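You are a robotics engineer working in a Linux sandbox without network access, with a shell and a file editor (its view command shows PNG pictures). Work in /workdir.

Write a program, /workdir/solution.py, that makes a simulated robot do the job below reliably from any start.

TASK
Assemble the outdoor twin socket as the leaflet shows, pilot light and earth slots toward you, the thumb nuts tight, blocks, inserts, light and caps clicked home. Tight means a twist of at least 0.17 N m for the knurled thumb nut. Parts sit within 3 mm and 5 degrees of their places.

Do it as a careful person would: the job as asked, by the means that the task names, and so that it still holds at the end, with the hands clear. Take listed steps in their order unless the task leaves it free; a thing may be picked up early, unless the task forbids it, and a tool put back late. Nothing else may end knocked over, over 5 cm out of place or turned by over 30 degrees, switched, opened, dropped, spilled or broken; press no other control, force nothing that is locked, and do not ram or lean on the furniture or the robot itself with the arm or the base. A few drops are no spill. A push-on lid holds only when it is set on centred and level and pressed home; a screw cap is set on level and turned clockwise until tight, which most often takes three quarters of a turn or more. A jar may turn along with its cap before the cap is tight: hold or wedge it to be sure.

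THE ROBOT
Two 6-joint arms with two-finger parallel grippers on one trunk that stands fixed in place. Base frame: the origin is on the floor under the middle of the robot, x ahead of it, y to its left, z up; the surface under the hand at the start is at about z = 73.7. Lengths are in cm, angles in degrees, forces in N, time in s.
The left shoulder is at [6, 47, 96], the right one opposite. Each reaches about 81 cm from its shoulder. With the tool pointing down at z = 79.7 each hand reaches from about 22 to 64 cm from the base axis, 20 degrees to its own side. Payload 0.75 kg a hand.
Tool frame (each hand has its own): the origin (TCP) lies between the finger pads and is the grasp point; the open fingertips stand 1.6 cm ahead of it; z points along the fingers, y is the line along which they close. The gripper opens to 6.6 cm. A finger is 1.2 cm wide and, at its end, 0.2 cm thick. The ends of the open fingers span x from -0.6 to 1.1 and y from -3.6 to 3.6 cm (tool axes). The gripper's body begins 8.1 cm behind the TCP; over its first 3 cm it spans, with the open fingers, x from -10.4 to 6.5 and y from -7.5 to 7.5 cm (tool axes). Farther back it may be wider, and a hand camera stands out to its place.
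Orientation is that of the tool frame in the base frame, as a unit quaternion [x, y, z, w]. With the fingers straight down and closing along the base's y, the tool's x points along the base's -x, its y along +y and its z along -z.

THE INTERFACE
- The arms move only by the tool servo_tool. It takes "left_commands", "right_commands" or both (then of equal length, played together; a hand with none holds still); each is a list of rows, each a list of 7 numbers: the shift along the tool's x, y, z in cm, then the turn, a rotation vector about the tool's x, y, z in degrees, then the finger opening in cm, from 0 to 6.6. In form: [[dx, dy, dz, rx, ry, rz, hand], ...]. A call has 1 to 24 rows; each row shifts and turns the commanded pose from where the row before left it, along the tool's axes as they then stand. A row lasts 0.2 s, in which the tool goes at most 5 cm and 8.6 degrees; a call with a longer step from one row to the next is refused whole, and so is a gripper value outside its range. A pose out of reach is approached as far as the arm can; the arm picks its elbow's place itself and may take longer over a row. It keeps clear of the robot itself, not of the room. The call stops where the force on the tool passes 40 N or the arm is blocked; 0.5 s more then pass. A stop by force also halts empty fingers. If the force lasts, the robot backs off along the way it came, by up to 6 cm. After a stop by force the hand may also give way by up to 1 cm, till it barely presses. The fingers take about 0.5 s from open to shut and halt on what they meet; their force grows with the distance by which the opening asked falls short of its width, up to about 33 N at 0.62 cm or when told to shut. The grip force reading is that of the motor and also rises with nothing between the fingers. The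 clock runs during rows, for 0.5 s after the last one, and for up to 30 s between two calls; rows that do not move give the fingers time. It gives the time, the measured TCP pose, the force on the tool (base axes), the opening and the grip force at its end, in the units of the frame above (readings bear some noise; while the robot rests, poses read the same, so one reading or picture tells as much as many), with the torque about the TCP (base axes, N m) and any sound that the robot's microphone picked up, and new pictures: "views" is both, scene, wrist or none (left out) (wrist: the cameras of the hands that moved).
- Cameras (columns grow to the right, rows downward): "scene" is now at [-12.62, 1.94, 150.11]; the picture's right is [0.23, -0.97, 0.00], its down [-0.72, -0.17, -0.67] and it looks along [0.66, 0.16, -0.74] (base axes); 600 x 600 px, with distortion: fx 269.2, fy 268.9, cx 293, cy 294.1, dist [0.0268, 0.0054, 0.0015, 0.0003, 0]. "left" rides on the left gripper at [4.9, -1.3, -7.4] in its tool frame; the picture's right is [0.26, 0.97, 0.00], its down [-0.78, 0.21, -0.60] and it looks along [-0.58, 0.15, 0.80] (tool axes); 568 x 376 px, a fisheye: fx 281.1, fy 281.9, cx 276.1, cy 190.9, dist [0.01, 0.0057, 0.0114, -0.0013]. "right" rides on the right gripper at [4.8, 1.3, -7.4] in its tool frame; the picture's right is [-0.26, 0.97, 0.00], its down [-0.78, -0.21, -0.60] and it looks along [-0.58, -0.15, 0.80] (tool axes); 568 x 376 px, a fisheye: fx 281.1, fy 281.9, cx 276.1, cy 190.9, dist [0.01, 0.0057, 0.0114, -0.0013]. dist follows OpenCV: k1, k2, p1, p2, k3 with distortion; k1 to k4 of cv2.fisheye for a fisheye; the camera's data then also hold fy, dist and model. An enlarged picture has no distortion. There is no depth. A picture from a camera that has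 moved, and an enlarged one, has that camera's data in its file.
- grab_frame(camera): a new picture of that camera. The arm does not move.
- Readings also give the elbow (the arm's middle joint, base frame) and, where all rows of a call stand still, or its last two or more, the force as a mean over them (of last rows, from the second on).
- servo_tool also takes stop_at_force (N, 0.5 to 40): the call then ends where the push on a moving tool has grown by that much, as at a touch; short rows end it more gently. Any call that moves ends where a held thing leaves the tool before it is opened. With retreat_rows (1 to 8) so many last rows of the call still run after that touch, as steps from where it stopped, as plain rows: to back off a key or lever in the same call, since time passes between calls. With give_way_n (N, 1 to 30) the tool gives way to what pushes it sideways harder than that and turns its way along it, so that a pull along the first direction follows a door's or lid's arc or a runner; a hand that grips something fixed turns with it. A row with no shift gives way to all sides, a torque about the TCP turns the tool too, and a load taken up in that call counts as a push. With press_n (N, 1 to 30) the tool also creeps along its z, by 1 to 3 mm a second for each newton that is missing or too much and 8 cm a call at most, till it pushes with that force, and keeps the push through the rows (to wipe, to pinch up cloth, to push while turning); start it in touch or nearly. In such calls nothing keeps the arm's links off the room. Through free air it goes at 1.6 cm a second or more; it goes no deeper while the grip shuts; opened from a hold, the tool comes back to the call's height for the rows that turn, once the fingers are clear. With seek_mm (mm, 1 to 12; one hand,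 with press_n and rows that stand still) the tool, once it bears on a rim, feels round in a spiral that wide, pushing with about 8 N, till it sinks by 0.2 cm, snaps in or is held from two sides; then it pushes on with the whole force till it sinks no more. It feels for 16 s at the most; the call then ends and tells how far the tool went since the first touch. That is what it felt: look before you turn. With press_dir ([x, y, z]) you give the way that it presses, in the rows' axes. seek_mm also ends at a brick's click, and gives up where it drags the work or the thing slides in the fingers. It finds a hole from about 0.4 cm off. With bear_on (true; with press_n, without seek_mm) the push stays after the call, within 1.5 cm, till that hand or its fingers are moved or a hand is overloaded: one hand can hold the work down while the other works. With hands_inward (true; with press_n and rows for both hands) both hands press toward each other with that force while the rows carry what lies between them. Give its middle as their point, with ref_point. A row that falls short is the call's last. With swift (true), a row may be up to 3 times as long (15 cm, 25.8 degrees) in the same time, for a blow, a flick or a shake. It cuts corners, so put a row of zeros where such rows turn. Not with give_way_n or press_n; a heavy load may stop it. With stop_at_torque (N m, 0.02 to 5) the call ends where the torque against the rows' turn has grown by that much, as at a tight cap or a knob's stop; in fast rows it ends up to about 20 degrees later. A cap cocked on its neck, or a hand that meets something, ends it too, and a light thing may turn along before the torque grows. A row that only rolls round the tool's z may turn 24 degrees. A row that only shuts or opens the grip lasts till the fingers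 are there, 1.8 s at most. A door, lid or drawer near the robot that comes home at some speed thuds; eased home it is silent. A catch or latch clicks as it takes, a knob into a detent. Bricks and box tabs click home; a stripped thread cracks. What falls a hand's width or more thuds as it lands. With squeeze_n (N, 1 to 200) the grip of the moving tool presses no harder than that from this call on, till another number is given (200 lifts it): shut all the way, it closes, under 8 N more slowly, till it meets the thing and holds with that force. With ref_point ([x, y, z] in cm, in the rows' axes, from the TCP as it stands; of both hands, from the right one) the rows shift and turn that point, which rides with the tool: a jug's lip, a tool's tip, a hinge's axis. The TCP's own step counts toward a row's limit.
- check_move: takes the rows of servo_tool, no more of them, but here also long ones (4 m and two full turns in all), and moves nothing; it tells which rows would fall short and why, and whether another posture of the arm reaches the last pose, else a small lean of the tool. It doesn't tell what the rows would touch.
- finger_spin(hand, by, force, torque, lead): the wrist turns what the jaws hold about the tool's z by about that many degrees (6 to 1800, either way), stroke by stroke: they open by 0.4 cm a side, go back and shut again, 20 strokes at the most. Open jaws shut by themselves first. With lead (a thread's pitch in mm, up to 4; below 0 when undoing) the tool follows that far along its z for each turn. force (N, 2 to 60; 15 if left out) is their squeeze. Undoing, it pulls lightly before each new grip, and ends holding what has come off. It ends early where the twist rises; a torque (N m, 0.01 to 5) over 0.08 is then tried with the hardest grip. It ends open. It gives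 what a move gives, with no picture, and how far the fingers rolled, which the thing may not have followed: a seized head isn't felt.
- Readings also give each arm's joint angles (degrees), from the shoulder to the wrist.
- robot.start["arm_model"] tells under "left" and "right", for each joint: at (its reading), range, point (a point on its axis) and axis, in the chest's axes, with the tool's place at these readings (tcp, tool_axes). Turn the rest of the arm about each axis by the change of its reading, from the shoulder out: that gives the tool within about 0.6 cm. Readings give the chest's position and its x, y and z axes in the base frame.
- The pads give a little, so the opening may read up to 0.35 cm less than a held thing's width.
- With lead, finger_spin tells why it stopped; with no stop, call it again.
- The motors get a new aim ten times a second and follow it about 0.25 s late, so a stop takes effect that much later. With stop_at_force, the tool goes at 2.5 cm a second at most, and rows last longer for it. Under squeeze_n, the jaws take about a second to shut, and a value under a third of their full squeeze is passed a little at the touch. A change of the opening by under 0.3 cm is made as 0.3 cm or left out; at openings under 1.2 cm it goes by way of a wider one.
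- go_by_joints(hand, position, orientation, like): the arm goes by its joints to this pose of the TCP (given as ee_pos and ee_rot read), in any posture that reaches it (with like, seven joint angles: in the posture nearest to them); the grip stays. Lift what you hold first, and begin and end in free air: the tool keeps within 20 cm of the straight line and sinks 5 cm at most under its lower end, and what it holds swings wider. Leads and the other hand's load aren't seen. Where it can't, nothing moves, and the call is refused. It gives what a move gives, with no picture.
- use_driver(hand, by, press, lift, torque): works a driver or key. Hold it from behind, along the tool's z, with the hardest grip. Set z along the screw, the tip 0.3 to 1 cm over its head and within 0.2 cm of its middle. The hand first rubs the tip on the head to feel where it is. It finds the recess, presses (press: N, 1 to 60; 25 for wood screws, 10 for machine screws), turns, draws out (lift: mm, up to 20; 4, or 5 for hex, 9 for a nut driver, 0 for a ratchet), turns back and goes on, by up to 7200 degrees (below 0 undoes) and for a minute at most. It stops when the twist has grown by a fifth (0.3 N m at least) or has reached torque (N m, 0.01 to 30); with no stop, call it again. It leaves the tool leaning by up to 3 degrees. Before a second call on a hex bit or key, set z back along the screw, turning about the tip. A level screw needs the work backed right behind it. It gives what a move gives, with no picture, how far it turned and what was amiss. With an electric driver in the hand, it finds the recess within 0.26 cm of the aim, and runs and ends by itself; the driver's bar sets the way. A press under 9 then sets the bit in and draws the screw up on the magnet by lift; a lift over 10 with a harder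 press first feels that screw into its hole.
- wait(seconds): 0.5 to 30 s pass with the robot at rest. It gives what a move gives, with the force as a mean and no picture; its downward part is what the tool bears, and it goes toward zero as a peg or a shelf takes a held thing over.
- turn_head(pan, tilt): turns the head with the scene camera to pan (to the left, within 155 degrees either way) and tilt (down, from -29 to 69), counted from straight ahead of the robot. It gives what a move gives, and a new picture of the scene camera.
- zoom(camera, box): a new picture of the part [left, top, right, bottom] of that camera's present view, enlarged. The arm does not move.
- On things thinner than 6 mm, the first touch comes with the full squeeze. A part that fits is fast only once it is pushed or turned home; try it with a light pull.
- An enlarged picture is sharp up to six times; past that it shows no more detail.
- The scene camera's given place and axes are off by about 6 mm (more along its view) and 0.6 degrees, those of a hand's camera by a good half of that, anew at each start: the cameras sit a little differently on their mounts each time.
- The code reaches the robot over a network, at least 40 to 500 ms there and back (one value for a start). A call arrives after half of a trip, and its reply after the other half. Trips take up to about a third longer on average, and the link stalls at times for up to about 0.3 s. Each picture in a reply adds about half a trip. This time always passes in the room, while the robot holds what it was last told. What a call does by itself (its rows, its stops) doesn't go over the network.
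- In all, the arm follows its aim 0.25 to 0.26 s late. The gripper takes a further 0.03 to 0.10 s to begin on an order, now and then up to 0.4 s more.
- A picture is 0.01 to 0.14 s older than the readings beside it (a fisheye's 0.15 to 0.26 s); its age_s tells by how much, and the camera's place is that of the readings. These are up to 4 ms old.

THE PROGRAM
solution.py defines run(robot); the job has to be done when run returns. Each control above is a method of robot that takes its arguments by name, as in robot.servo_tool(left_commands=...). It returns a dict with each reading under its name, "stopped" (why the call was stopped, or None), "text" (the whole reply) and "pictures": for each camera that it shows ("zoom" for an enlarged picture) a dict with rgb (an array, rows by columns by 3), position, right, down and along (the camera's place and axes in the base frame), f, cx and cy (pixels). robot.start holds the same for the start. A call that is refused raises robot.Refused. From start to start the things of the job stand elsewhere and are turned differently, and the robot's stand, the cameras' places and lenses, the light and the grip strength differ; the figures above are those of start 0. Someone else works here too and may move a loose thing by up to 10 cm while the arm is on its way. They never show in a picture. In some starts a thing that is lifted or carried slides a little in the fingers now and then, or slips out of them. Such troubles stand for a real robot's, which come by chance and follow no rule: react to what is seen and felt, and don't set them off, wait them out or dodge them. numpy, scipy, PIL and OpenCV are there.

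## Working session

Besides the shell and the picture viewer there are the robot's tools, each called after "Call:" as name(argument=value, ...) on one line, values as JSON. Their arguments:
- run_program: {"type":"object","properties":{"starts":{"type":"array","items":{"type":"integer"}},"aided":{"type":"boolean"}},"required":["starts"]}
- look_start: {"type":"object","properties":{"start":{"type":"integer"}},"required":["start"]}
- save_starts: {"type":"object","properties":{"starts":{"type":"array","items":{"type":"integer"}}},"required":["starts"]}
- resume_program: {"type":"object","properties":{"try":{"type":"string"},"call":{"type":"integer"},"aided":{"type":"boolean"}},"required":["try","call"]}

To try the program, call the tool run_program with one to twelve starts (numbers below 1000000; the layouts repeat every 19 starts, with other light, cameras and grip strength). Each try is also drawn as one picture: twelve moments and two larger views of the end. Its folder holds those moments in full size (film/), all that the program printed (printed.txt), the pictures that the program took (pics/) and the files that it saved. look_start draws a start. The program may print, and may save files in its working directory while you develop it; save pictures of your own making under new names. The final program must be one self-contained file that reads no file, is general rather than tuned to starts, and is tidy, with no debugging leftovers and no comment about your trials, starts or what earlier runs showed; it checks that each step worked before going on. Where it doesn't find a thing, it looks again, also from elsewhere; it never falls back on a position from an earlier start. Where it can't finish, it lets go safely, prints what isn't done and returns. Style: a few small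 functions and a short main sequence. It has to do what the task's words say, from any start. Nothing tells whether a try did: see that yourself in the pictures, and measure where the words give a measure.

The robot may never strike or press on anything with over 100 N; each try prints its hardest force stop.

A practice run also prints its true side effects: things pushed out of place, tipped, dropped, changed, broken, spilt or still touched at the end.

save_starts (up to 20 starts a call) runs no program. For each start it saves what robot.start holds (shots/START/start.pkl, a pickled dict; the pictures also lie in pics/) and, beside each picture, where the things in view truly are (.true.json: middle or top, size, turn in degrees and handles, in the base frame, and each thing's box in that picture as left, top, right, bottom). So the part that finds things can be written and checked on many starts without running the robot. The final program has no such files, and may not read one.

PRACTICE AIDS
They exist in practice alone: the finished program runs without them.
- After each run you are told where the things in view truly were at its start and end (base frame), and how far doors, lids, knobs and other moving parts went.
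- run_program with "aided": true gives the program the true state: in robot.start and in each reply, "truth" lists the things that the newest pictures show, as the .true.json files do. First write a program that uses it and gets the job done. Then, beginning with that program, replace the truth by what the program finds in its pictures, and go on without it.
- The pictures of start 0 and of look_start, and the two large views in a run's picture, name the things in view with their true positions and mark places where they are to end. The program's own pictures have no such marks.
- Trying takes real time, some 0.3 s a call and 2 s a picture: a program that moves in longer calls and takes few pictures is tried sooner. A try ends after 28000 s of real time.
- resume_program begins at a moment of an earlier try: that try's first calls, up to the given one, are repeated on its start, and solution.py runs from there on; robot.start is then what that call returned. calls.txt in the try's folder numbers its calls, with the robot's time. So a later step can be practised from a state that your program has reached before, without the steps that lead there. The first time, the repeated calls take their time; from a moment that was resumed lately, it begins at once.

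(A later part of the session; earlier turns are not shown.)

```bash
cd /workdir && cat src/f_arm.py src/g_plan.py
```

```text
# ---------------------------------------------------------------- cameras and arms

FRICTION = np.array([.28, .75, .28, .05, 0, .1])      # degrees by which a sliding joint trails its command
TRUST = np.array([.7, .6, .45, .5, .35, .6])      # the share of a joint's miss that will show again in the next move
STIFFNESS = np.array([175., 350, 350, 87, 175, 48])      # N cm per degree
OPEN = 6.6


class Setback(Exception):
    """A step did not come off; the part is looked for and taken anew."""


def picture_pose(picture):
    pose = shift(picture['position'])
    pose[:3, :3] = Rotation.from_matrix(np.array([picture[k] for k in ('right', 'down', 'along')]).T).as_matrix()
    return pose


def enlarge(robot, camera, point, radius):
    """Enlarged picture of a ball round a point that is given in the camera's frame."""
    lens = robot.start['pictures'][camera]
    off_axis = np.radians(angle(point, Z))
    middle = unit(point[:2]) * (off_axis if lens['model'] == 'fisheye' else np.tan(off_axis)) * lens['f']
    size = np.array(lens['rgb'].shape[1::-1])
    half = np.clip(lens['f'] * np.arctan(radius / norm(point)), size[0] / 12, min(size[1] / 2 - 1, lens['f'] * .7))
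    middle = np.clip(middle + [lens['cx'], lens['cy']], half, size - half)
    return robot.zoom(camera=camera, box=[int(v) for v in (*(middle - half), *(middle + half))])['pictures']['zoom']


class Arm:
    """One arm, commanded in joint angles and calibrated against the jig."""

    def __init__(self, robot, side):
        self.robot, self.side, self.opening, self.clicks = robot, side, OPEN, 0
        self.signs = np.array([-1, 1, 1, -1, 1, -1]) if side == 'left' else np.ones(6)
        self.read(robot.start)
        self.command = self.joints.copy()
        self.given_mount = self.mount = inv(forward(side, self.joints)[0]) @ picture_pose(robot.start['pictures'][side])
        self.base, self.offsets = np.eye(4), np.zeros(6)
        self.cov = np.diag(np.array([1.5, 1.5, 1.5, .1, .1, 1, 1.5, 1, 1, 3, 3, 3, .4, .4, .6, .4, .4, .4]) ** 2)
        self.rest = joints_for(side, shift(SHOULDER[side] * [1, 1.35, 1] + [19, 0, 10]) @ DOWN)

    def read(self, reply):
        get = lambda name: np.array(reply[f'{self.side}_{name}'], float)
        joints = np.delete(get('joint angles'), 2) * self.signs
        pose, slope = forward(self.side, joints)
        miss = (get('ee_pos') - pose[:3, 3]) @ pose[:3, :3]
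        self.joints = joints + slope[:3].T @ np.linalg.solve(slope[:3] @ slope[:3].T + .04 * np.eye(3), miss)
        self.width, self.reply = float(get('width')), reply
        self.force, self.torque = get('force'), get('ft_torque')
        self.clicks += 'snap' in reply['text'] or 'click' in reply['text'].partition('heard')[2]
        DEV.setdefault('trace', []).append((self.side, DEV['robot'] and DEV['robot'].n, getattr(self, 'command', joints).copy(), self.joints, self.force, self.torque))  # DEV

    def pose_at(self, joints):
        return self.base @ forward(self.side, joints + self.offsets)[0]

    @property
    def pose(self):
        return self.pose_at(self.joints)

    def joints_at(self, pose):
        return joints_for(self.side, inv(self.base) @ pose) - self.offsets

    def camera_at(self, joints):
        """The camera's pose and its twist for each unit of the calibration; with no joints, in the tool's frame."""
        if joints is None:
            return self.mount, np.c_[np.zeros((6, 12)), adjoint(self.mount)]
        tool, slope = forward(self.side, joints + self.offsets)
        tool = self.base @ tool
        return tool @ self.mount, np.c_[np.eye(6), adjoint(tool) @ slope, adjoint(tool @ self.mount)]

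    def learn(self, view, fit, joints):
        """Takes in a sighting of the box or the fingers: a Kalman step on base, joint zeros and camera mount."""
        noise = inv(fit.info + 1e-3 * np.eye(6)) + doubt([.02] * 3 + [.05] * 3, inv(fit.pose) @ view.pose)
        base, offsets, mount, change = self.base, self.offsets, self.mount, np.zeros(18)
        for _ in range(3):
            camera, slope = self.camera_at(joints)
            gain = self.cov @ slope.T @ inv(slope @ self.cov @ slope.T + noise)
            change = gain @ (slope @ change - untwist(camera @ inv(view.pose) @ fit.pose))
            self.base, self.offsets, self.mount = twist(change[:6]) @ base, offsets + change[6:12], mount @ twist(change[12:])
        self.cov = self.cov - gain @ slope @ self.cov + np.diag((.05 * change) ** 2)

    def look(self, point, radius):
        picture = enlarge(self.robot, self.side, carry(inv(self.pose @ self.mount), [point])[0], radius)
        joints = joints_for(self.side, picture_pose(picture) @ inv(self.given_mount))
        pose, slope = self.camera_at(joints)
        view = View(picture, pose, [(fingers_shape(round(self.width, 1)), pose @ inv(self.mount), .12)])
        view.joints, view.cov = joints, slope @ self.cov @ slope.T
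        return view

    def play(self, commands, pace=1., **options):
        """Sends these joint commands as rows, with more rows between them where they lie far apart."""
        rows, pose = [], forward(self.side, self.command)[0]
        for goal in commands:
            steps = 2
            while steps > 1:
                speed = forward(self.side, self.command)[1] @ (goal - self.command)
                steps = np.ceil(max(norm(speed[:3]) / 5, norm(speed[3:]) / 15, abs(goal - self.command).max() / 15) / pace + 1e-9)
                self.command = self.command + (goal - self.command) / steps
                last, pose = pose, forward(self.side, self.command)[0]
                rows.append([*map(float, untwist(inv(last) @ pose).round(6)), float(self.opening)])
        for k in range(0, len(rows), 24):
            self.read(self.robot.servo_tool(**{f'{self.side}_commands': rows[k:k + 24], 'swift': pace > .55, **options}))
            if self.reply['stopped']:
                self.command = self.joints.copy()
                raise Setback(self.reply['stopped'])

    def lead(self, path):
        """Commands that pull the joints along this path against their friction."""
        last, ahead, commands = self.joints, 0, []
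        for joints in path:
            moves = abs(joints - last) > FRICTION / 8
            ahead, last = np.where(moves, np.sign(joints - last) * FRICTION, ahead), np.where(moves, joints, last)
            commands.append(last + ahead)
        return commands

    def move(self, path, pace=.8, trust=TRUST):
        """Follows a path of joint angles; where the arm comes to rest corrects the next move."""
        self.play(self.lead([*path, path[-1]]), pace)
        self.command = self.command + trust * (self.joints - path[-1])

    def line_to(self, pose):
        start = self.pose
        way = untwist(inv(start) @ pose)
        return self.joints_at(start @ twist(np.linspace(0 * way, way, 2 + int(norm(way[:3]) / 1.5))[1:]))

    def slide(self, pose, pace=.25, trust=TRUST):
        self.move(self.line_to(pose), pace, trust)

    def grip(self, opening):
        self.opening = min(opening, OPEN)
        self.play([self.command] * 3, .5)


# ---------------------------------------------------------------- planning

PLAY = 1.      # how much wider than a part the fingers open
REGRASP = 2.5      # the cost of putting a part down and taking it anew
EASY = 6.      # the highest cost of a pose within a stroke


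class Relief:
    """Heights of all that stands on the bench, widened by several margins."""
    CELL, CORNER, CELLS = .15, np.array([-40, -70]), np.array([560, 930])

    def __init__(self, things):
        heights = np.full(self.CELLS, TABLE, np.float32)
        for shape, pose in things:
            for corners, planes in zip(shape.corners, shape.solids):
                cells, planes = self.cells(carry(pose, corners)), planes @ inv(pose)
                patch = tuple(slice(c.min(), c.max() + 1) for c in cells)
                outside = (np.moveaxis(np.mgrid[patch], 0, -1) * self.CELL + self.CORNER) @ planes[:, :2].T + planes[:, 3]
                up = planes[:, 2] > .02
                top = (-outside[..., up] / planes[up, 2]).min(-1)
                inside = (outside + top[..., None] * planes[:, 2]).max(-1) < .03
                heights[patch] = np.maximum(heights[patch], np.where(inside, top, TABLE))
        self.maps = [heights]
        for size in (3, 5, 7, 11, 15):
            self.maps.append(cv2.dilate(self.maps[-1], cv2.getStructuringElement(cv2.MORPH_ELLIPSE, (size, size))))

    def cells(self, points):
        return tuple(np.moveaxis(np.clip((points[..., :2] - self.CORNER) / self.CELL + .5, 0, self.CELLS - 1).astype(int), -1, 0))

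    def room(self, points, margins):
        """For each margin, the least height of these points over what lies under and beside them."""
        cells = self.cells(points)
        return np.stack([(points[..., 2] - self.maps[k][cells]).min(-1) for k in margins], -1)

    def crowding(self, side, tools, opening):
        """The cost of having the hand at these poses: infinite where it would touch something."""
        fingers, body = hand_points(side, round(min(opening, OPEN), 1))
        cost = (self.room(carry(tools, body), (2, 3, 4)) < (.5, .8, 1.3)) @ (99, 3., 1.)
        free = cost < 99
        cost[free] += (self.room(carry(tools[free], fingers), (1, 2, 3)) < (.05, .12, .12)) @ (99, 2.5, .8)
        return np.where(cost < 99, cost, np.inf)


def strain(joints):
    """The cost of postures: infinite out of range, and rising toward the ends of it."""
    _, shoulder, elbow, forearm, pitch, roll = np.moveaxis(joints, -1, 0)
    spare = np.stack([68.5 - shoulder, 1.5 * (elbow - 39.3), 100 - abs(forearm), pitch - 15, 118 - pitch, 166 - abs(roll)], -1)
    return np.where(spare.min(-1) > 0, ((15 - spare).clip(0) ** 2).sum(-1) / 90 + (forearm / 45) ** 2 + (roll / 200) ** 2, np.inf)


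def hold_costs(arm, relief, tools, widths):
    """The cost of closing or opening the fingers at each of these tool poses."""
    cost = np.full(tools.shape[:-2], np.inf)
    fair = (tools[..., 2, 2] < -.45) & (abs(tools[..., 2, 1]) < .42)
    poses = tools[fair]
    cost[fair] = (strain(arm.joints_at(poses)) + 3 * (1 + poses[:, 2, 2]) + 4 * abs(poses[:, 2, 1])
                  + 1.5 * (1 + poses[:, 2, :3] @ arm.mount[:3, 2]))
    for width in np.unique(widths):
        some = np.isfinite(cost) & (widths == width)
        cost[some] += relief.crowding(arm.side, tools[some], width + PLAY)
    return cost


def stroke_lengths(costs):
    """From the costs of poses all round a nut: how many easy ones follow each of them clockwise."""
    return np.cumprod([np.roll(costs < EASY, k, 0) for k in range(1, len(costs))], 0).sum(0)


def goal_costs(arm, relief, kind, goals, grasps, widths):
    """The cost of each grasp at each goal; a nut should come where it can be turned a long way."""
    costs = hold_costs(arm, relief, goals[:, None] @ grasps, widths)
    return costs + 50 / (stroke_lengths(costs) + 1) if kind is NUT else costs


def free_places(relief, kind):
    """A few bare places on the mat, where a part can be put down to be taken anew."""
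    space = cv2.distanceTransform((abs(relief.maps[0]) < .1).astype(np.uint8), cv2.DIST_L2, 5) * relief.CELL
    grid = np.array([(x, y, 0.) for x in range(-16, 4) for y in range(-32, 14)])
    worth = np.minimum(space[relief.cells(grid)] - kind.radius, 3.) - .02 * norm(grid - (-13, -3, 0), axis=1)
    places = []
    while len(places) < 4 and worth.max() > .5:
        places.append(grid[worth.argmax()])
        worth[norm(grid - places[-1], axis=1) < 8] = 0
    return places


def plan_moves(arms, relief, part, goals):
    """The cheapest way to one of the goals, with stops on the mat where no single grasp will do.

    Gives the first arm and grasp, all poses where it may put the part (goals first) and the cost left from each."""
    kind = part.kind
    poses, left = goals, np.zeros(len(goals))
    takes = [hold_costs(arm, relief, part.pose @ kind.grasps, kind.widths) + part.shunned for arm in arms]
    costs = [goal_costs(arm, relief, kind, goals, kind.grasps, kind.widths) for arm in arms]
    onward = lambda: [(cost + left[:, None]).min(0) for cost in costs]
    if np.min(np.add(takes, onward())) > np.min(takes) + np.min(costs) + REGRASP and kind.radius < 5:
        stops = np.concatenate([laid(kind, kind.stops, place) for place in free_places(relief, kind)])
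        poses, left = np.r_[goals, stops], np.r_[left, np.full(len(stops), np.inf)]
        costs = [np.r_[cost, hold_costs(arm, relief, stops[:, None] @ kind.grasps, kind.widths)] for arm, cost in zip(arms, costs)]
        for _ in range(3):
            left = np.minimum(left, REGRASP + np.min([(cost + rest).min(1) for cost, rest in zip(costs, onward())], 0))
    total = np.add(takes, onward())
    if not np.isfinite(total.min()):
        raise Setback('no way to take it to its place')
    which, grasp = np.unravel_index(total.argmin(), total.shape)
    log('plan', arms[which].side, 'cost %.1f take %.1f' % (total.min(), takes[which][grasp]), 'w', kind.widths[grasp], 'tilt %d' % angle(-Z, (part.pose @ kind.grasps[grasp])[:3, 2]), arms[which].joints_at(part.pose @ kind.grasps[grasp]).round())  # DEV
    return arms[which], grasp, poses, left


def viewpoints(arm, relief, point, distance):
    """Tool poses that show this point to the hand's camera, their costs and the directions of view."""
    bearing = np.degrees(np.arctan2(*(point - carry(arm.base, [SHOULDER[arm.side]])[0])[1::-1]))
    side, tilt, roll = np.mgrid[-60:61:30, -15:56:10, -150:151:30].reshape(3, -1)
    gaze = arm.mount[:3, :3] @ unit(np.array([0, -.15, 1]))
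    tools = (shift(point) @ turn(Z, bearing + side) @ turn(Y, -tilt) @ turn(Z, roll - side) @ DOWN
             @ shift(-arm.mount[:3, 3] - distance * gaze))
    directions = tools[:, :3, :3] @ gaze
    clear = relief.room(carry(tools, np.vstack(hand_points(arm.side, OPEN))), [4])[:, 0] > 2
    hidden = relief.room(point - directions[:, None] * np.arange(2, 12)[:, None], [3])[:, 0] < 0
    return tools, np.where(clear, strain(arm.joints_at(tools)), np.inf) + 30 * (directions[:, 2] + .84) ** 2 + 3 * hidden, directions


def travel(arm, relief, joints, load=np.zeros((0, 3))):
    """Goes to these joint angles, with the shoulder raised as far as the things on the way need."""
    points = np.vstack([*hand_points(arm.side, round(arm.width, 1)), load])
    path = np.linspace(arm.joints, joints, 3 + int((abs(joints - arm.joints) / (3.5, 4, 5, 8, 8, 12)).max()))
    poses = np.array([arm.pose_at(q) for q in path])
    room = relief.room(carry(poses, points), [5])[:, 0]
    lift = (2.5 - room).clip(0)
    if norm(carry(poses, points) - carry(poses[0], points), axis=2).max() < 1.5:
        lift *= 0
    lift = np.maximum(lift, np.maximum(np.r_[lift[1:], 0], np.r_[0, lift[:-1]]))
    lift = np.minimum(np.maximum.accumulate(lift), np.maximum.accumulate(lift[::-1])[::-1])
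    poses[:, 2, 3] += lift
    if lift[0] > .5:
        arm.slide(poses[0], .35)
    arm.move(arm.joints_at(poses[1:]))
    if lift[-1] > 0:
        arm.slide(arm.pose_at(joints))
```

```bash
cd /workdir && cat src/h_bench.py src/i_act.py
```

```text
# ---------------------------------------------------------------- the bench

KIT = {**dict.fromkeys(BLOCKS.values(), 1), NUT: 4, CAP: 2, INSERT: 2, LIGHT: 1, GROMMET: 2}


class Part:
    def __init__(self, kind, pose):
        self.kind, self.pose, self.fitted = kind, pose, False
        self.shunned = np.zeros(len(kind.grasps))

    @property
    def middle(self):
        return middle_of(self.kind, self.pose)


class Bench:
    """The robot and what it knows of the things before it."""

    def __init__(self, robot):
        self.robot, self.parts = robot, []
        self.arms = [Arm(robot, side) for side in ('left', 'right')]
        for arm in self.arms:
            arm.move([arm.rest])
        self.head = picture_pose(robot.turn_head(pan=0, tilt=52)['pictures']['scene'])
        self.find_jig()

    def head_view(self, point, radius):
        picture = enlarge(self.robot, 'scene', carry(inv(self.head) @ self.jig, [point])[0], radius)
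        return View(picture, inv(self.jig) @ picture_pose(picture))

    def find_jig(self):
        """Tries the box at each large blue patch, and then fits the whole jig and the leaflet."""
        self.jig = shift(48, 0, 75)
        view = self.head_view((0, 0, 0), 52)
        _, _, sizes, middles = cv2.connectedComponentsWithStats(view.likeness(PANEL.colour).astype(np.uint8))
        guesses = view.on_plane(middles[np.argsort(-sizes[:, 4])[1:5]], 3) - 3 * Z
        fits = [self.head_view(at + 3 * Z, 16).locate(BOX, shift(at), doubt([1.5, 1.5, 1.5, .6, .6, 7]), 4000) for at in guesses]
        box = max(fits, key=lambda fit: fit.score)
        self.jig = self.jig @ view.locate(JIG, box.pose, 9 * inv(box.info) + doubt([.1] * 6)).pose
        self.leaflet = find_leaflet(self.head_view((20, -10, 0), 36))
        level = shift(self.jig[:3, 3]) @ turn(Z, untwist(self.jig)[5])
        for arm in self.arms:
            arm.base = inv(level)
        view = self.head_view((-2, 24, 0), 20)
        for kind, x in ((PANEL, 5), (GASKET, -10)):
            self.parts.append(Part(kind, view.locate(kind.shape, shift(x, 24, 1.2), doubt([1, 1, .1, .2, .2, 4])).pose))
        log('jig', untwist(self.jig), box.match, 'leaflet', untwist(self.leaflet))  # DEV

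    def things(self, but=None):
        return [*((p.kind.shape, p.pose) for p in self.parts if p is not but),
                (JIG, np.eye(4)), (BACK, np.eye(4)), (LEAFLET, self.leaflet), *((BODY, arm.base) for arm in self.arms)]

    def relief(self, but=None):
        return Relief(self.things(but))

    def explained(self, view, but=None):
        for thing in self.things(but):
            view.explain(*thing)
        return view

    def level(self, point):
        """Height of what a part at this place would lie on."""
        if abs(point[1] - 24) < 6 and -16 < point[0] < 11:
            return 1.2
        return ground(point)

    def missing(self, kind):
        return KIT[kind] - sum(part.kind is kind for part in self.parts)

    def collect(self, views, places, radius):
        """Adds the missing parts that these views show round these places."""
        sights = [(min(views, key=lambda v: abs(v.project([at]) / v.size - .5).max()), at, radius) for at in np.array(places, float)]
        for kind in filter(self.missing, KIT):
            for fit in spot(kind, sights, self.missing(kind) + 2, 3):
                part = Part(kind, fit.pose)
                apart = all(shape.distance(carry(inv(pose), [part.middle]))[0] > .3 for shape, pose in self.things())
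                if self.missing(kind) and apart and fit.score > (.15 if kind.colour[2] else .28):
                    self.parts.append(part)
                    log('found', kind.name, part.middle, 'tilt %d score %.2f' % (angle(fit.pose[:3, 2], Z), fit.score))  # DEV
                    for view in views:
                        view.explain(kind.shape, fit.pose)

    def survey(self):
        """Looks for the missing parts from the head."""
        self.use(None)
        views = [self.explained(self.head_view((x, y, 0), 19)) for x in (-9, 11) for y in (-34, -12, 10)]
        self.collect(views, [(x, y, 0) for x in (-14, 0, 14) for y in range(-41, 20, 14)], 7.5)

    def use(self, arm):
        """Sends the other arm out of the way."""
        for other in self.arms:
            if other is not arm and abs(other.joints - other.rest).max() > 8:
                travel(other, self.relief(), other.rest)

    def sight_box(self, arm, view, but=None, drift=1.):
        """Calibrates the arm on the box and what is fitted to it, if this view shows them well."""
        shape, play = Shape(BOX.step).add(BOX), doubt(drift * np.array([.05, .05, .03, .05, .05, .2]))
        for part in self.parts:
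            if part.fitted and part is not but:
                shape.add(part.kind.shape, part.pose)
        fit = view.locate(shape, np.eye(4), view.cov + 4 * play + doubt([.05] * 3 + [.2] * 3, view.pose))
        snap('box', view, [(shape, fit.pose)], fit.match, fit.count, untwist(fit.pose))  # DEV
        if fit.match > .4 and fit.count > 30:
            arm.cov[:6, :6] += play
            arm.learn(view, fit, view.joints)
            change = arm.camera_at(view.joints)[0] @ inv(view.pose)
            view.pose, view.covers = change @ view.pose, [(shape, change @ pose, grow) for shape, pose, grow in view.covers]

    def calibrate(self, arm):
        """Shows the box and its own fingers to the hand's camera, in postures as unlike as can be."""
        self.use(arm)
        relief = self.relief()
        tools, costs, _ = viewpoints(arm, relief, 6 * Z, 20)
        postures = arm.joints_at(tools[costs < costs.min() + 3])
        chosen = [postures[postures[:, 5].argmin()]]
        for _ in range(5):
            chosen.append(postures[norm((postures[:, None] - chosen) * (0, 0, 0, 1, 1, .4), axis=2).min(1).argmax()])
        for k, joints in enumerate(sorted(chosen, key=lambda q: q[5])):
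            arm.opening = OPEN if k % 2 else 3.
            travel(arm, relief, joints)
            arm.grip(arm.opening)
            view = arm.look(3 * Z, 14)
            fingers, tool = fingers_shape(round(arm.width, 2)), view.covers.pop()[1]
            fit = view.locate(fingers, tool, doubt([.05] * 6) + adjoint(arm.mount) @ arm.cov[12:, 12:] @ adjoint(arm.mount).T)
            snap('fingers', view, [(fingers, fit.pose)], fit.match, untwist(inv(tool) @ fit.pose))  # DEV
            arm.learn(view, fit, None)
            view.covers.append((fingers, fit.pose, .12))
            self.sight_box(arm, view, drift=0)
        log('calibrated', arm.side, untwist(inv(arm.base)), arm.offsets, untwist(inv(arm.given_mount) @ arm.mount))  # DEV

    def examine(self, part):
        """Looks at a part from close by, from several sides if it is unclear how it lies."""
        relief, ways, seen_from = self.relief(), [], []
        options = [(arm, *viewpoints(arm, relief, part.middle, 12 + part.kind.radius * 1.5)) for arm in self.arms]
        arm, tools, costs, directions = min(options, key=lambda o: np.sort(o[2])[:80].clip(0, 9).mean())
        self.use(arm)
        for _ in range(3):
            repeat = sum(8 * (directions @ d - .75).clip(0) * 4 for d in seen_from)
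            best = np.argmin(costs + repeat + abs(arm.joints_at(tools) - arm.joints).max(1) / 200)
            seen_from.append(directions[best])
            arm.opening = OPEN
            travel(arm, relief, arm.joints_at(tools[best]))
            view = self.explained(arm.look(part.middle, part.kind.radius + 3.5), part)
            if ways:
                fits = [seat_fit(view, part.kind, way.pose) for way in ways]
                ways = [fit._replace(score=fit.score + way.score) for fit, way in zip(fits, ways)]
            else:
                ways = spot(part.kind, [(view, part.middle * (1, 1, 0) + ground(part.middle) * Z, 2.)], 1, 7)
            ways.sort(key=lambda way: -way.score)
            ways = [way for k, way in enumerate(ways) if not any(same_attitude(part.kind, way.pose, w.pose, 20) for w in ways[:k])]
            snap('examine', view, [(part.kind.shape, w.pose) for w in ways[:1]], part.kind.name, np.array([(w.score, w.match) for w in ways[:3]]).ravel())  # DEV
            if not ways or ways[0].match < .35:
                return False
            part.pose = ways[0].pose
            if len(ways) == 1 or ways[0].score > ways[1].score + .05:
                break
        return True


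# ---------------------------------------------------------------- handling

def above(tool, height):
    """The tool drawn back upward, in the plane of its fingers."""
    return shift(height * unit(Z - tool[2, 1] * tool[:3, 1])) @ tool


def settle(arm, tool, point, within, tries=4):
    """Brings the tool to a pose until this point of it is near enough to its place."""
    for k in range(tries):
        miss = (carry(arm.pose, [point]) - carry(tool, [point]))[0]
        log('      settle', miss, arm.joints - arm.joints_at(tool))  # DEV
        if norm(miss / within) < 1:
            break
        arm.slide(tool)


class Hold:
    """A part in a hand."""

    def __init__(self, bench, arm, part, grasp):
        self.bench, self.arm, self.part = bench, arm, part
        kind, self.width = part.kind, part.kind.widths[grasp]
        bench.use(arm)
        arm.opening = min(self.width + PLAY, OPEN)
        travel(arm, bench.relief(), arm.joints_at(above(part.pose @ kind.grasps[grasp], 3.5)))
        view = bench.explained(arm.look(part.middle, kind.radius + 3), part)
        fit = seat_fit(view, kind, part.pose, bench.level)
        snap('pick', view, [(kind.shape, fit.pose)], fit.match, untwist(inv(part.pose) @ fit.pose))  # DEV
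        if fit.match < .35:
            raise Setback('it is not where it was')
        part.pose, tool = fit.pose, fit.pose @ kind.grasps[grasp]
        settle(arm, above(tool, 1.6), TIP, (.3, .3, .6))
        settle(arm, tool, TIP, (.25, .25, .22))
        off = untwist(shift(-TIP) @ inv(tool) @ arm.pose @ shift(TIP)) * (1, 0, 1, 0, 1, 0)
        self.grasp = kind.grasps[grasp] @ shift(TIP) @ twist(off) @ shift(-TIP)
        arm.grip(0)
        log('gripped', arm.width, 'of', self.width, 'force', arm.reply[arm.side + '_grip_force'], 'off', off)  # DEV
        arm.slide(above(tool, 2.5))
        self.check()

    def check(self, at_box=False):
        """Makes sure that the part is in the fingers, and sees how it sits there."""
        arm, kind = self.arm, self.part.kind
        if abs(arm.width - self.width + .1) > .5:
            raise Setback('it is not in the fingers')
        self.part.pose = arm.pose @ inv(self.grasp)
        view = arm.look(self.part.middle, max(kind.radius + 2, 6.5 * at_box))
        tool = view.covers[0][1]
        fit = view.locate(kind.shape, tool @ inv(self.grasp), doubt((.15, .05, .15, 1.5, 4, 1.5), self.grasp @ shift(TIP)), 600)
        snap('held', view, [(kind.shape, fit.pose)], fit.match, untwist(shift(-TIP) @ inv(tool) @ fit.pose @ self.grasp @ shift(TIP)), 'w', arm.width)  # DEV
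        if fit.match < .3:
            raise Setback('it has slipped')
        self.grasp = inv(fit.pose) @ tool
        if at_box:
            view.covers.append((kind.shape, fit.pose, .1))
            self.bench.sight_box(arm, view)
        self.part.pose = arm.pose @ inv(self.grasp)

    def carry_over(self, pose):
        load = carry(inv(self.grasp), self.part.kind.points)
        travel(self.arm, self.bench.relief(self.part), self.arm.joints_at(pose @ self.grasp), load)

    def miss(self, goal):
        return (self.arm.pose @ inv(self.grasp) - goal)[:3, 3]

    def let_go(self):
        arm = self.arm
        self.part.pose = arm.pose @ inv(self.grasp)
        arm.play([arm.joints], .3)
        arm.grip(self.width + PLAY)
        arm.slide(above(arm.pose, 3.5))

    def put_down(self, pose):
        self.carry_over(shift(2 * Z) @ pose)
        self.check()
        self.arm.slide(shift(.7 * Z) @ pose @ self.grasp)
        self.arm.slide(shift(-.2 * Z) @ pose @ self.grasp, .2, trust=0)
        log('put', self.miss(pose))  # DEV
        self.let_go()

    def aim(self, pose):
        """Joint angles that give the part this place and heading, with waist and elbow left as they stand."""
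        arm, used, kept = self.arm, [1, 3, 4, 5], [0, 1, 2, 5]
        slope = adjoint(self.grasp) @ forward(arm.side, arm.joints + arm.offsets)[1]
        joints = arm.joints.copy()
        joints[used] += np.linalg.solve(slope[np.ix_(kept, used)], untwist(self.grasp @ inv(arm.pose) @ pose)[kept])
        return joints

    def hover(self, mouth):
        self.check(at_box=True)
        settle(self.arm, shift(.7 * Z) @ mouth @ self.grasp, inv(self.grasp)[:3, 3], (.2, .2, .35))

    def peck(self, mouth):
        """Lowers the part by the shoulder alone, and lifts it again unless it has sunk in."""
        dip = .6 * np.eye(6)[1]
        self.arm.move(self.aim(mouth) + np.outer((-.4, .3, 1), dip), .5, TRUST * (FRICTION < .2))
        log('   peck', self.miss(mouth), untwist(inv(mouth) @ self.arm.pose @ inv(self.grasp))[3:], self.arm.force)  # DEV
        if self.miss(mouth)[2] < -.25:
            self.check(at_box=True)
            feet = carry(inv(mouth) @ self.part.pose, self.part.kind.points * (1, 1, 0))
            log('   seen', untwist(inv(mouth) @ self.part.pose), feet[:, 2].max())  # DEV
            if feet[:, 2].max() < -.2:
                return True
        self.arm.move([self.aim(mouth) - dip], .5)
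        return False


def bear_down(arm, point, newtons):
    """Commands that make this point of the tool push straight down with that force."""
    slope = (adjoint(shift(-point)) @ forward(arm.side, arm.joints + arm.offsets)[1])[:3]
    torques = np.degrees(-newtons * arm.pose[2, :3] @ slope)
    return arm.joints + torques / STIFFNESS + FRICTION * np.clip(torques / 50, -1, 1)
```

```bash
cd /workdir && cat dev/e10.py dev/hooks.py dev/tools.py dev/t_plan.py dev/env.py dev/ed.py dev/lg.sh; nproc; free -g
```

```text
def seek(hold, mouth, n):
    arm = hold.arm
    arm.move(hold.aim(mouth) + np.outer((-.3, 0, .1), np.eye(6)[1]), .5, 0); log('   touch', hold.miss(mouth), arm.force)
    arm.read(arm.robot.servo_tool(**{arm.side + '_commands': [[0.] * 7] * 2}, press_n=n, seek_mm=3, press_dir=[float(x) for x in -arm.pose[2, :3]]))
    arm.command = arm.joints.copy()
    log('   seek', hold.miss(mouth), arm.force, arm.width); hold.check(True); log('   seen', untwist(inv(mouth) @ hold.part.pose))
    return hold.miss(mouth)[2] < -.25
def spin(hold, goal):
    arm, bench = hold.arm, hold.bench; relief = bench.relief(hold.part)
    angles = np.arange(180, -181, -5.); ring_ = turn(Z, angles)
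    ok = hold_costs(arm, relief, goal @ ring_ @ hold.grasp, np.array([hold.width])) < 7
    q = arm.joints_at(goal @ ring_ @ hold.grasp); ok[1:] &= abs(np.diff(q, axis=0)).max(1) < 30
    i = j = 36
    while i > 0 and ok[i - 1]: i -= 1
    while j < 72 and ok[j + 1]: j += 1
    log('arc', angles[i], angles[j], 'tilt', angle(hold.grasp[:3, 2], -Z), q[i], q[j])
    h, total, first = hold.miss(goal)[2], 0, 36
    for n in range(45):
        path = lambda dz: arm.joints_at(shift((h + dz) * Z) @ goal @ ring_ @ hold.grasp)
        try: arm.play(arm.lead(path(-.3)[first:j + 1][::2]), 1, stop_at_torque=.12, squeeze_n=15); stop = False
        except Setback: stop = True
        a = untwist(inv(goal) @ arm.pose @ inv(hold.grasp)); total += angles[first] - a[5]
        log('  stroke', n, 'total %d' % total, a, arm.force, arm.torque, arm.width)
        if stop and n > 0:
            for k in range(5):
                arm.play([arm.command + arm.joints_at(goal @ turn(Z, -1.) @ inv(goal) @ arm.pose) - arm.joints] * 4, .3, squeeze_n=200)
                log('  tighten', untwist(inv(goal) @ arm.pose @ inv(hold.grasp)), arm.force, arm.torque)
        now = int(np.abs(angles - a[5]).argmin())
        arm.grip(3.3); arm.move([*path(0)[i:now + 1][::-2], path(0)[i]], 1); first = i
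        if n % 3 == 0 or stop:
            view = arm.look(goal[:3, 3], 6); fit = view.locate(NUT.shape, shift(h * Z) @ goal, doubt([.1, .1, .2, 3, 3, .1])); snap('nut', view, [(NUT.shape, fit.pose)], fit.match, untwist(inv(goal) @ fit.pose))
            if fit.match < .35: break
            h = (fit.pose - goal)[2, 3]
        if stop and n > 0: break
        arm.opening = 0; arm.play([arm.command] * 2, .5, squeeze_n=15)
    arm.play([arm.command], .5, squeeze_n=200)
def fit_one(bench, part, goal, entry, press, use_seek):
    kind = part.kind; goals = goal @ kind.twins
    for moves in range(4):
        if kind.radius < 5 and not bench.examine(part): raise Setback('gone')
        arm, grasp, poses, left = plan_moves(bench.arms, bench.relief(part), part, goals, 0)
        hold = Hold(bench, arm, part, grasp)
        cost = hold_costs(arm, bench.relief(part), poses @ hold.grasp, np.array([hold.width])) + left
        best = cost.argmin(); log('place', best, len(goals), cost[best], untwist(poses[best]), arm.joints_at(poses[best] @ hold.grasp).round())
        if not np.isfinite(cost[best]):
            cost = hold_costs(arm, bench.relief(part), poses @ kind.grasps[grasp], np.array([hold.width])) + left; best = cost.argmin()
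        if best >= len(goals):
            hold.put_down(poses[best]); continue
        goal = goals[best]; mouth = shift(entry * Z) @ goal
        hold.carry_over(shift(2 * Z) @ mouth); done = False
        for r in range(5):
            hold.hover(mouth)
            if use_seek and r < 2:
                done = seek(hold, mouth, 6)
                if not done: arm.slide(shift(Z) @ arm.pose, trust=1.)
            else: done = any(hold.peck(mouth) for _ in range(7))
            if done or (kind is NUT and r == 2): break
        log('IN' if done else 'NOT IN', kind.name, 'seek' if use_seek and r < 2 else 'peck')
        if kind is NUT:
            if not done: arm.move([hold.aim(shift(-.3 * Z) @ mouth)], .2, 0)
            spin(hold, goal)
        elif done:
            arm.slide(shift(-.3 * Z) @ goal @ hold.grasp, .1, trust=0); log('down', hold.miss(goal), arm.force)
            clicks = arm.clicks
            for f in press:
                arm.play([bear_down(arm, inv(hold.grasp)[:3, 3], f)] * 4, .3); log('push', f, hold.miss(goal), arm.force, arm.width)
                if arm.clicks > clicks: break
            arm.play([bear_down(arm, TIP, 2)] * 2, .3)
            hold.check(True); log('seen', untwist(inv(goal) @ part.pose))
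        else:
            hold.put_down(laid(kind, goal, free_places(bench.relief(part), kind)[0]) if kind.radius < 5 else shift(-10, 24, 1.2) @ turn(Z, untwist(goal)[5])); return
        hold.let_go()
        view = arm.look(part.middle, max(8, kind.radius + 2)); view.covers.append((kind.shape, part.pose, .2)); bench.sight_box(arm, view); view.covers.pop(); view.covers += [(s, p, -.05) for s, p in bench.things(part)]
        fit = view.locate(kind.shape, goal, doubt([.1, .1, .2, 2, 2, 2])); snap('after', view, [(kind.shape, fit.pose)], fit.match, untwist(inv(goal) @ fit.pose))
        part.pose, part.fitted = goal, True
        return
def run(robot):
    robot, bench = resumed(robot)
    if bench is None:
        bench = Bench(robot); bench.survey()
        for arm in bench.arms: bench.calibrate(arm)
        bench.step = 0
    panel = shift(0, 0, 6.2); parity = bench.jig[0, 3] > 47
    jobs = ([(BLOCKS['green'], shift(0, -4.4, FLOOR), .71, (5, 10, 15, 20, 26))] + [(GROMMET, shift(0, a * 8.345, 2.7) @ turn(Z, 90), 3.1, (4, 8, 15)) for a in (-1, 1)] + [(GASKET, shift(0, 0, 5.8), 1.73, (3,)), (PANEL, panel, 1.33, (3, 6))]
            + [(NUT, shift(*STUDS[3], 6.8), .73, ())] + [(INSERT, panel @ shift(0, -3, BOSS_TOP - FLANGE), 2.46, (5, 10, 15, 20, 26)), (LIGHT, panel @ shift(*LIGHT_HOLE, PLATE - COLLAR), 1.14, (5, 10, 15, 20, 26)), (CAP, panel @ shift(0, -3, .6), 2.22, (5, 10, 15, 20, 26))])
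    try:
        while bench.step < len(jobs):
            kind, *job = jobs[bench.step]; checkpoint(bench, kind.name)
            try:
                parts = [p for p in bench.parts if p.kind is kind and not p.fitted]
                if parts: fit_one(bench, min(parts, key=lambda p: norm(p.middle - job[0][:3, 3])), *job, parity)
            except Setback as e:
                log('SETBACK', e)
                for arm in bench.arms: arm.grip(max(arm.opening, arm.width + 1))
            bench.step += 1
        checkpoint(bench, 'end'); bench.use(None)
    except Exception: log(traceback.format_exc())
    pickle.dump(DEV['trace'], open('trace.pkl', 'wb'))


# ================================================================ development only
import pickle, time, copy, traceback
np.set_printoptions(precision=2, suppress=True, linewidth=220)
class Counted:
    def __init__(s, robot): s.r, s.n, s.t, s.start, s.Refused = robot, 0, 0., robot.start, robot.Refused
    def __getattr__(s, name):
        def call(**k):
            s.n += 1
            r = getattr(s.r, name)(**k); s.t = r.get('time', s.t)
            extra = [l for l in r['text'].split('\n') if l.strip() and not l.startswith(('time', 'left_', 'right_', 'chest', 'head pan', 'left joints', 'right joints'))]
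            if extra and name not in ('zoom', 'turn_head'): log('  >>', ' | '.join(extra)[:300])
            return r
        return call
DEV = dict(robot=None, snaps=0, file=None)
def log(*a):
    r = DEV['robot']
    if DEV['file'] is None: DEV['file'] = open('log.txt', 'w') if r else __import__('sys').stdout
    print('[%d %.0f]' % (r.n, r.t) if r else '', *['%.2f' % x if isinstance(x, float) else x for x in a], file=DEV['file'], flush=True)
def snap(name, view, items, *text):
    DEV['snaps'] += 1; n = '%03d_%s' % (DEV['snaps'], name); log('   #' + n, *text); os.makedirs('snaps', exist_ok=True)
    im = (255 * (view.rgb[..., ::-1] / 255.) ** .7).astype('u1').copy()
    for k, (s, p) in enumerate(items):
        for u in view.project(carry(p, view.visible(s, p)[0])):
            cv2.circle(im, tuple(int(x) for x in u * 16), 13, [(0, 255, 0), (255, 0, 255), (0, 255, 255)][k % 3], -1, cv2.LINE_AA, 4)
    cv2.imwrite('snaps/%s.jpg' % n, im, [cv2.IMWRITE_JPEG_QUALITY, 88])
    with open('snaps/%s.pkl' % n, 'wb') as f:
        Saver(f).dump(dict(jpg=cv2.imencode('.jpg', view.rgb[..., ::-1], [cv2.IMWRITE_JPEG_QUALITY, 97, cv2.IMWRITE_JPEG_SAMPLING_FACTOR, cv2.IMWRITE_JPEG_SAMPLING_FACTOR_444])[1], f=view.f, cx=view.centre[0] + .5, cy=view.centre[1] + .5, pose=view.pose, covers=view.covers, items=items, explained=np.packbits(view.explained)))
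def _named():
    kinds = [*BLOCKS.values(), GROMMET, GASKET, PANEL, NUT, INSERT, LIGHT, CAP]
    return {**{k.name: k for k in kinds}, **{k.name + '.shape': k.shape for k in kinds}, 'robot': DEV['robot'],
            **{k: globals()[k] for k in 'BODY BOX JIG BACK LEAFLET Shape Arm Bench Part View Fit'.split()}}
class Saver(pickle.Pickler):
    def persistent_id(s, o):
        if not hasattr(s, 'ids'): s.ids = {id(v): k for k, v in _named().items() if v is not None}
        return s.ids.get(id(o))
class Loader(pickle.Unpickler):
    def persistent_load(s, k): return _named()[k]
def checkpoint(bench, name):
    r = DEV['robot']; log('CHECKPOINT', name, 'cpu %.0f' % time.process_time()); os.makedirs('state', exist_ok=True)
    lens = {c: {**p, 'rgb': np.zeros(p['rgb'].shape[:2] + (0,))} for c, p in r.start['pictures'].items()}
    with open('state/%d.pkl' % r.n, 'wb') as f: Saver(f).dump((bench, lens, r.n, r.t))
def resumed(robot):
    """The state saved at the moment that this try resumes, if any."""
    DEV['robot'] = robot = Counted(robot)
    if robot.start['time'] < 1: return robot, None
    import glob
    best = None
    for fn in sorted(glob.glob('/workdir/runs/*/state/*.pkl'), reverse=True)[:600]:
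        try: bench, lens, n, t = Loader(open(fn, 'rb')).load()
        except Exception: continue
        d = abs(t - robot.start['time']) / 30 + sum(norm(np.array(a.reply[a.side + '_joint angles']) - robot.start[a.side + '_joint angles']) for a in bench.arms)
        if best is None or d < best[0]: best = d, fn, bench, lens, n
    robot.start = {**robot.start, 'pictures': best[3]}; robot.n = best[4]; log('RESUMED', best[:2])
    return robot, best[2]
def loadsnap(fn):
    d = Loader(open(fn, 'rb')).load(); d['rgb'] = cv2.imdecode(d['jpg'], 1)[..., ::-1].copy(); v = View(d, d['pose'], d['covers'])
    v.explained = np.unpackbits(d['explained']).reshape(v.explained.shape); return v, d['items']
import pickle,sys,time,glob
sys.path.insert(0,'/workdir/dev')
from mont import mont
np.set_printoptions(precision=3,suppress=True,linewidth=170)
def cam_pose(c):
    T=shift(c['position']); T[:3,:3]=Rotation.from_matrix(np.array([c['right'],c['down'],c['along']]).T).as_matrix(); return T
def draw(v,items,scale=1,gamma=.7,crop=None):
    im=(255*(v.rgb[...,::-1]/255.)**gamma).astype('u1'); o=np.zeros(2)
    pts=[v.project(carry(p,v.visible(s,p)[0])) for s,p in items]
    if crop:
        a=np.vstack(pts); c=(a.min(0)+a.max(0))/2; h=np.ptp(a,axis=0).max()*.58; o=c-h; scale=crop/(2*h)
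        im=cv2.warpAffine(im,np.array([[scale,0,-o[0]*scale],[0,scale,-o[1]*scale]]),(crop,crop),flags=cv2.INTER_CUBIC)
    else: im=cv2.warpAffine(im,np.array([[scale,0,0],[0,scale,0.]]),tuple((v.size*scale).astype(int)),flags=cv2.INTER_CUBIC)
    for k,a in enumerate(pts):
        for u in a: cv2.circle(im,tuple(((u-o)*scale*16).astype(int)),12,[(0,255,0),(255,0,255),(0,255,255)][k%3],-1,cv2.LINE_AA,4)
    return im
def fit_dims(make,par,obs,fixed=(),iters=6,reach0=5,cov=None,sig=.3):
    """obs: list of [view,pose]; joint fit of dims and poses"""
    names=[k for k in par if k not in fixed]; par=dict(par)
    for it in range(iters):
        reach=max(2,reach0-it); S=make(**par); Ss=[make(**{**par,k:par[k]+1e-4}) for k in names]
        H=np.eye(len(names))/sig**2; g=np.zeros(len(names)); keep=[]; res=[]
        for o in obs:
            v,T=o[:2]; P,A,m=v.visible(S,T); px,n,J=v.trace(T,P,A); eye=(inv(T)@v.pose)[:3,3]
            D=np.array([((v.project(carry(T,s.outline(eye)[0][m]))-px)*n).sum(1)/1e-4 if len(s.edges)==len(S.edges) else 0*px[:,0] for s in Ss]).T
            e,c=v.offsets(px,n,reach); w=(c**2/(c**2+2))**3/(1+(e/(reach/2))**2)**2
            Hp=inv(J.T@(J*w[:,None])+inv(doubt([1,1,1,3,3,3]) if cov is None else cov)); B=D.T@(J*w[:,None]); gp=J.T@(w*e)
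            H+=D.T@(D*w[:,None])-B@Hp@B.T; g+=D.T@(w*e)-B@Hp@gp; keep.append((Hp,B,gp)); res.append(np.sqrt((w*e*e).sum()/w.sum()))
        d=np.linalg.solve(H,g)
        for o,(Hp,B,gp) in zip(obs,keep): o[1]=o[1]@twist(Hp@(gp-B.T@d))
        for k,x in zip(names,d): par[k]+=x
    sd=np.sqrt(np.diag(inv(H)))
    print('rms',np.mean(res).round(3),', '.join('%s=%.3f%s'%(k,par[k],'?' if s>.02 else '') for k,s in zip(names,sd)))
    return par
def sheet(ims,cols,s=None,name='/tmp/m.png'):
    if s: ims=[cv2.resize(i,(s,s),interpolation=cv2.INTER_AREA) for i in ims]
    ims=list(ims)
    while len(ims)%cols: ims.append(0*ims[0])
    cv2.imwrite(name,np.vstack([np.hstack(ims[k:k+cols]) for k in range(0,len(ims),cols)]))
def ortho(v,T,xr,yr,ppc=60,gamma=.55,grid=1):
    """picture warped onto the plane z=0 of frame T"""
    xs=np.arange(xr[0],xr[1],1/ppc); ys=np.arange(yr[1],yr[0],-1/ppc); g=np.stack([*np.meshgrid(xs,ys),np.zeros((len(ys),len(xs)))],-1)
    u=v.project(carry(T,g.reshape(-1,3))).reshape(len(ys),len(xs),2).astype('f4')
    im=(255*(cv2.remap(v.rgb,u,None,cv2.INTER_CUBIC)[...,::-1]/255.)**gamma).astype('u1').copy()
    for x in np.arange(np.ceil(xr[0]/grid)*grid,xr[1],grid):
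        cv2.putText(im,'%g'%x,(int((x-xr[0])*ppc)-4,12),0,.4,(0,255,255))
        for y in np.arange(np.ceil(yr[0]/grid)*grid,yr[1],grid):
            cv2.circle(im,(int(round((x-xr[0])*ppc)),int(round((yr[1]-y)*ppc))),1,(0,255,0),-1); cv2.putText(im,'%g'%y,(0,int((yr[1]-y)*ppc)+4),0,.4,(0,255,255))
    return im
def frame(o,x,y):
    T=shift(o); T[:3,:3]=np.array([x,y,np.cross(x,y)]).T; return T
def fit_all(make,par,views,sig,iters=8,reach0=8,quiet=False):
    """make(par,i)->(shape,pose) ; par dict of floats; sig dict (missing: fixed)"""
    par=dict(par); p0={k:0 if k[0]=="v" else x for k,x in par.items()}; names=list(sig)
    for it in range(iters):
        reach=max(2,reach0-it); H=np.diag([1/sig[k]**2 for k in names]); g=H@np.array([p0[k]-par[k] for k in names]); res=[]
        for i,v in enumerate(views):
            S,T=make(par,i); P,A,m=v.visible(S,T); px,n,J=v.trace(T,P,A); D=[]
            for k in names:
                s,t=make({**par,k:par[k]+1e-4},i)
                D.append(((v.project(carry(t,s.outline((inv(t)@v.pose)[:3,3])[0][m]))-px)*n).sum(1)/1e-4 if len(s.edges)==len(S.edges) else 0*px[:,0])
            D=np.array(D).T; e,c=v.offsets(px,n,reach); w=(c**2/(c**2+2))**3/(1+(e/(reach/2))**2)**2
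            H=H+D.T@(D*w[:,None]); g=g+D.T@(w*e); res.append(np.sqrt((w*e*e).sum()/w.sum()))
        d=np.linalg.solve(H,g)
        for k,x in zip(names,d): par[k]+=x
    sd=np.sqrt(np.diag(inv(H)))
    if not quiet: print('rms',np.mean(res).round(3),', '.join('%s=%.3f%s'%(k,par[k],'?' if s>.02 else '') for k,s in zip(names,sd)))
    return par
def things(r):
    tr=r['truth']; return tr['things'] if isinstance(tr,dict) else tr
def true_jig(tr):
    pn=[t for t in tr if 'panel' in t['name']][0]; g=[t for t in tr if 'gasket' in t['name']][0]
    d=np.array(pn['centre'])-g['centre']; an=np.degrees(np.arctan2(d[1],d[0]))
    return shift(*pn['centre'][:2],pn['foot_top_z'][0]-1.2)@turn(Z,an)@shift(-5,-24,0)
def survey(st): return pickle.load(open(glob.glob(f'/workdir/runs/00[67]_start{st}/survey.pkl')[0],'rb'))
SURVEYS=[*range(14),15,17]
def is_kind(t,k): return all(w in t['name'] for w in k.name.split())
def plot(series,w=420,h=260,title='',lines=False,xl=None,yl=None):
    im=np.full((h,w,3),255,'u1'); xs=np.concatenate([np.ravel(s[0]) for s in series]); ys=np.concatenate([np.ravel(s[1]) for s in series])
    x0,x1=xl or (xs.min(),xs.max()+1e-9); y0,y1=yl or (ys.min(),ys.max()+1e-9); P=lambda x,y:np.c_[38+(np.ravel(x)-x0)/(x1-x0)*(w-46),h-18-(np.ravel(y)-y0)/(y1-y0)*(h-34)].astype(np.int32)
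    def ticks(a,b):
        s=10**np.floor(np.log10((b-a)/3)); s*=next(k for k in (1,2,5,10) if (b-a)/s/k<9); return np.arange(np.ceil(a/s),b/s)*s
    for x in ticks(x0,x1): u=P(x,y0)[0]; cv2.line(im,(u[0],16),(u[0],h-18),(220,)*3); cv2.putText(im,'%g'%x,(u[0]-8,h-4),0,.35,0)
    for y in ticks(y0,y1): u=P(x0,y)[0]; cv2.line(im,(38,u[1]),(w,u[1]),(220,)*3); cv2.putText(im,'%g'%y,(1,u[1]+3),0,.35,0)
    for k,(x,y) in enumerate(series):
        c=[(200,0,0),(0,0,220),(0,150,0),(0,140,255),(160,0,160),(0,0,0)][k%6]
        if lines: cv2.polylines(im,[P(x,y)],False,c,1,cv2.LINE_AA)
        for u in P(x,y): cv2.circle(im,tuple(u),1 if lines else 2,c,-1)
    cv2.putText(im,title,(40,12),0,.42,0); return im
import json
class Dummy:
    def __init__(s,st): s.start=pickle.load(open(f'/workdir/shots/{st}/start.pkl','rb'))
def truth(st):
    tr=[]
    for fn in sorted(glob.glob(f'/workdir/shots/{st}/pics/*.true.json'))[::-1]:
        tr+=[t for t in json.load(open(fn))['things'] if not any(u['centre']==t['centre'] for u in tr)]
    if st in SURVEYS:
        for s in survey(st): tr+=[t for t in things(s) if not any(u['name']==t['name'] and norm(np.subtract(u['centre'],t['centre']))<2.5 for u in tr)]
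    return tr
def fake_bench(st):
    b=Bench.__new__(Bench); b.robot=Dummy(st); b.parts=[]; b.arms=[Arm(b.robot,s) for s in ('left','right')]; b.jig=true_jig(truth(st))
    for a in b.arms: a.base=inv(b.jig); a.joints=a.rest.copy()
    b.leaflet=twist([20,-12,TABLE,0,0,0])
    if st in SURVEYS:
        p=survey(st)[1]['pictures']['zoom']; f=View(p,picture_pose(p)).locate(JIG,b.jig,doubt([1,1,1,.6,.6,1])); b.leaflet=find_leaflet(View(p,inv(f.pose)@picture_pose(p))); b.seen=f.pose
    return b
def layout(st,rng=None):
    J,lf,P=pickle.load(open('/workdir/dev/layouts_raw.pkl','rb'))[st]
    b=Bench.__new__(Bench); b.robot=Dummy(st); b.arms=[Arm(b.robot,s) for s in ('left','right')]; b.jig=J; b.leaflet=lf
    for a in b.arms: a.base=inv(J); a.joints=a.rest.copy()
    b.parts=[Part(PANEL,shift(5,24,1.2)),Part(GASKET,shift(-10,24,1.2))]
    for n,c,tilt,yaw,h,p in P:
        k=next(k for k in KIT if k.name==n)
        if p is None or (tilt==0 and p[2,2]<0) or k is LIGHT: p=laid(k,turn(Z,yaw+90*(k is not LIGHT))@turn(Y,tilt if p is None or k is not LIGHT else 90*np.sign(p[:3,2]@turn(Z,yaw)[:3,0])),np.r_[c[:2],ground(c)])
        elif tilt<45 and p[2,2]<0: p=p@shift(k.middle)@turn(Y,180)@shift(-k.middle)
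        if rng is not None and tilt in (0,90): m=middle_of(k,p); p=shift(m)@turn(Z,rng.uniform(0,360))@shift(-m)@p
        b.parts.append(Part(k,p))
    return b
exec(open('/workdir/dev/env.py').read())
def log(*a): pass
seed=int(sys.argv[1])
for st in map(int,sys.argv[2:]):
    b=layout(st,np.random.default_rng(seed*100+st) if seed else None); line=''; total=0; t0=time.time()
    for step in STEPS:
        k=step.kind; part=min((p for p in b.parts if p.kind is k and not p.fitted),key=lambda p:norm(p.middle-step.goal[:3,3])); goals=step.goal@k.twins; line+=' '+k.name[:2]+':'
        for moves in range(5):
            R=b.relief(part)
            try: arm,g,poses,left=plan_moves(b.arms,R,part,goals)
            except Setback: line+='NOWAY%s'%part.middle.round(); break
            G,w=k.grasps[g:g+1],k.widths[g:g+1]; c=hold_costs(arm,R,poses[:,None]@G,w)[:,0]; c2=c+left; c2[:len(goals)]=goal_costs(arm,R,k,goals,G,w)[:,0]
            i=c2.argmin(); take=hold_costs(arm,R,part.pose@G,w)[0]; line+=arm.side[0]; total+=1
            if take>4.5: line+='(take %.0f t%d)'%(take,angle(-Z,(part.pose@G[0])[:3,2]))
            if c[i]>4.5 and k is not NUT: line+='(put %.0f t%d)'%(c[i],angle(-Z,(poses[i]@G[0])[:3,2]))
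            part.pose=poses[i]
            if i<len(goals): break
        part.pose,part.fitted=step.goal,True
    print(st,total,'%.0fs'%(time.time()-t0),line,flush=True)
import glob
for _f in sorted(glob.glob('/workdir/src/*.py'))+['/workdir/dev/hooks.py','/workdir/dev/tools.py']:
    exec(compile(open(_f).read(),_f,'exec'))
def sub(fn,a,b):
    s=open(fn).read(); assert a in s,(fn,a); open(fn,'w').write(s.replace(a,b,1))
def between(fn,a,b,new):
    s=open(fn).read(); i=s.index(a); j=s.index(b,i) if b else len(s); open(fn,'w').write(s[:i]+new+s[j:])
#!/bin/bash
# lg.sh run pattern
sed -E "s/ *>> (left|right) joints allow a turn about the tool's z of: \[[^]]*\]( \|)?//" runs/$1/log.txt | grep -vE '^\[[0-9]+ [0-9]+\] *$' | grep -E "${2:-.}" | grep -vE "${3:-^$}" | sed -E 's/ +/ /g; s/\[ /[/g; s/ \]/]/g' | cut -c1-200
2
               total        used        free      shared  buff/cache   available
Mem:               3           0           3           0           0           3
Swap:              0           0           0
```

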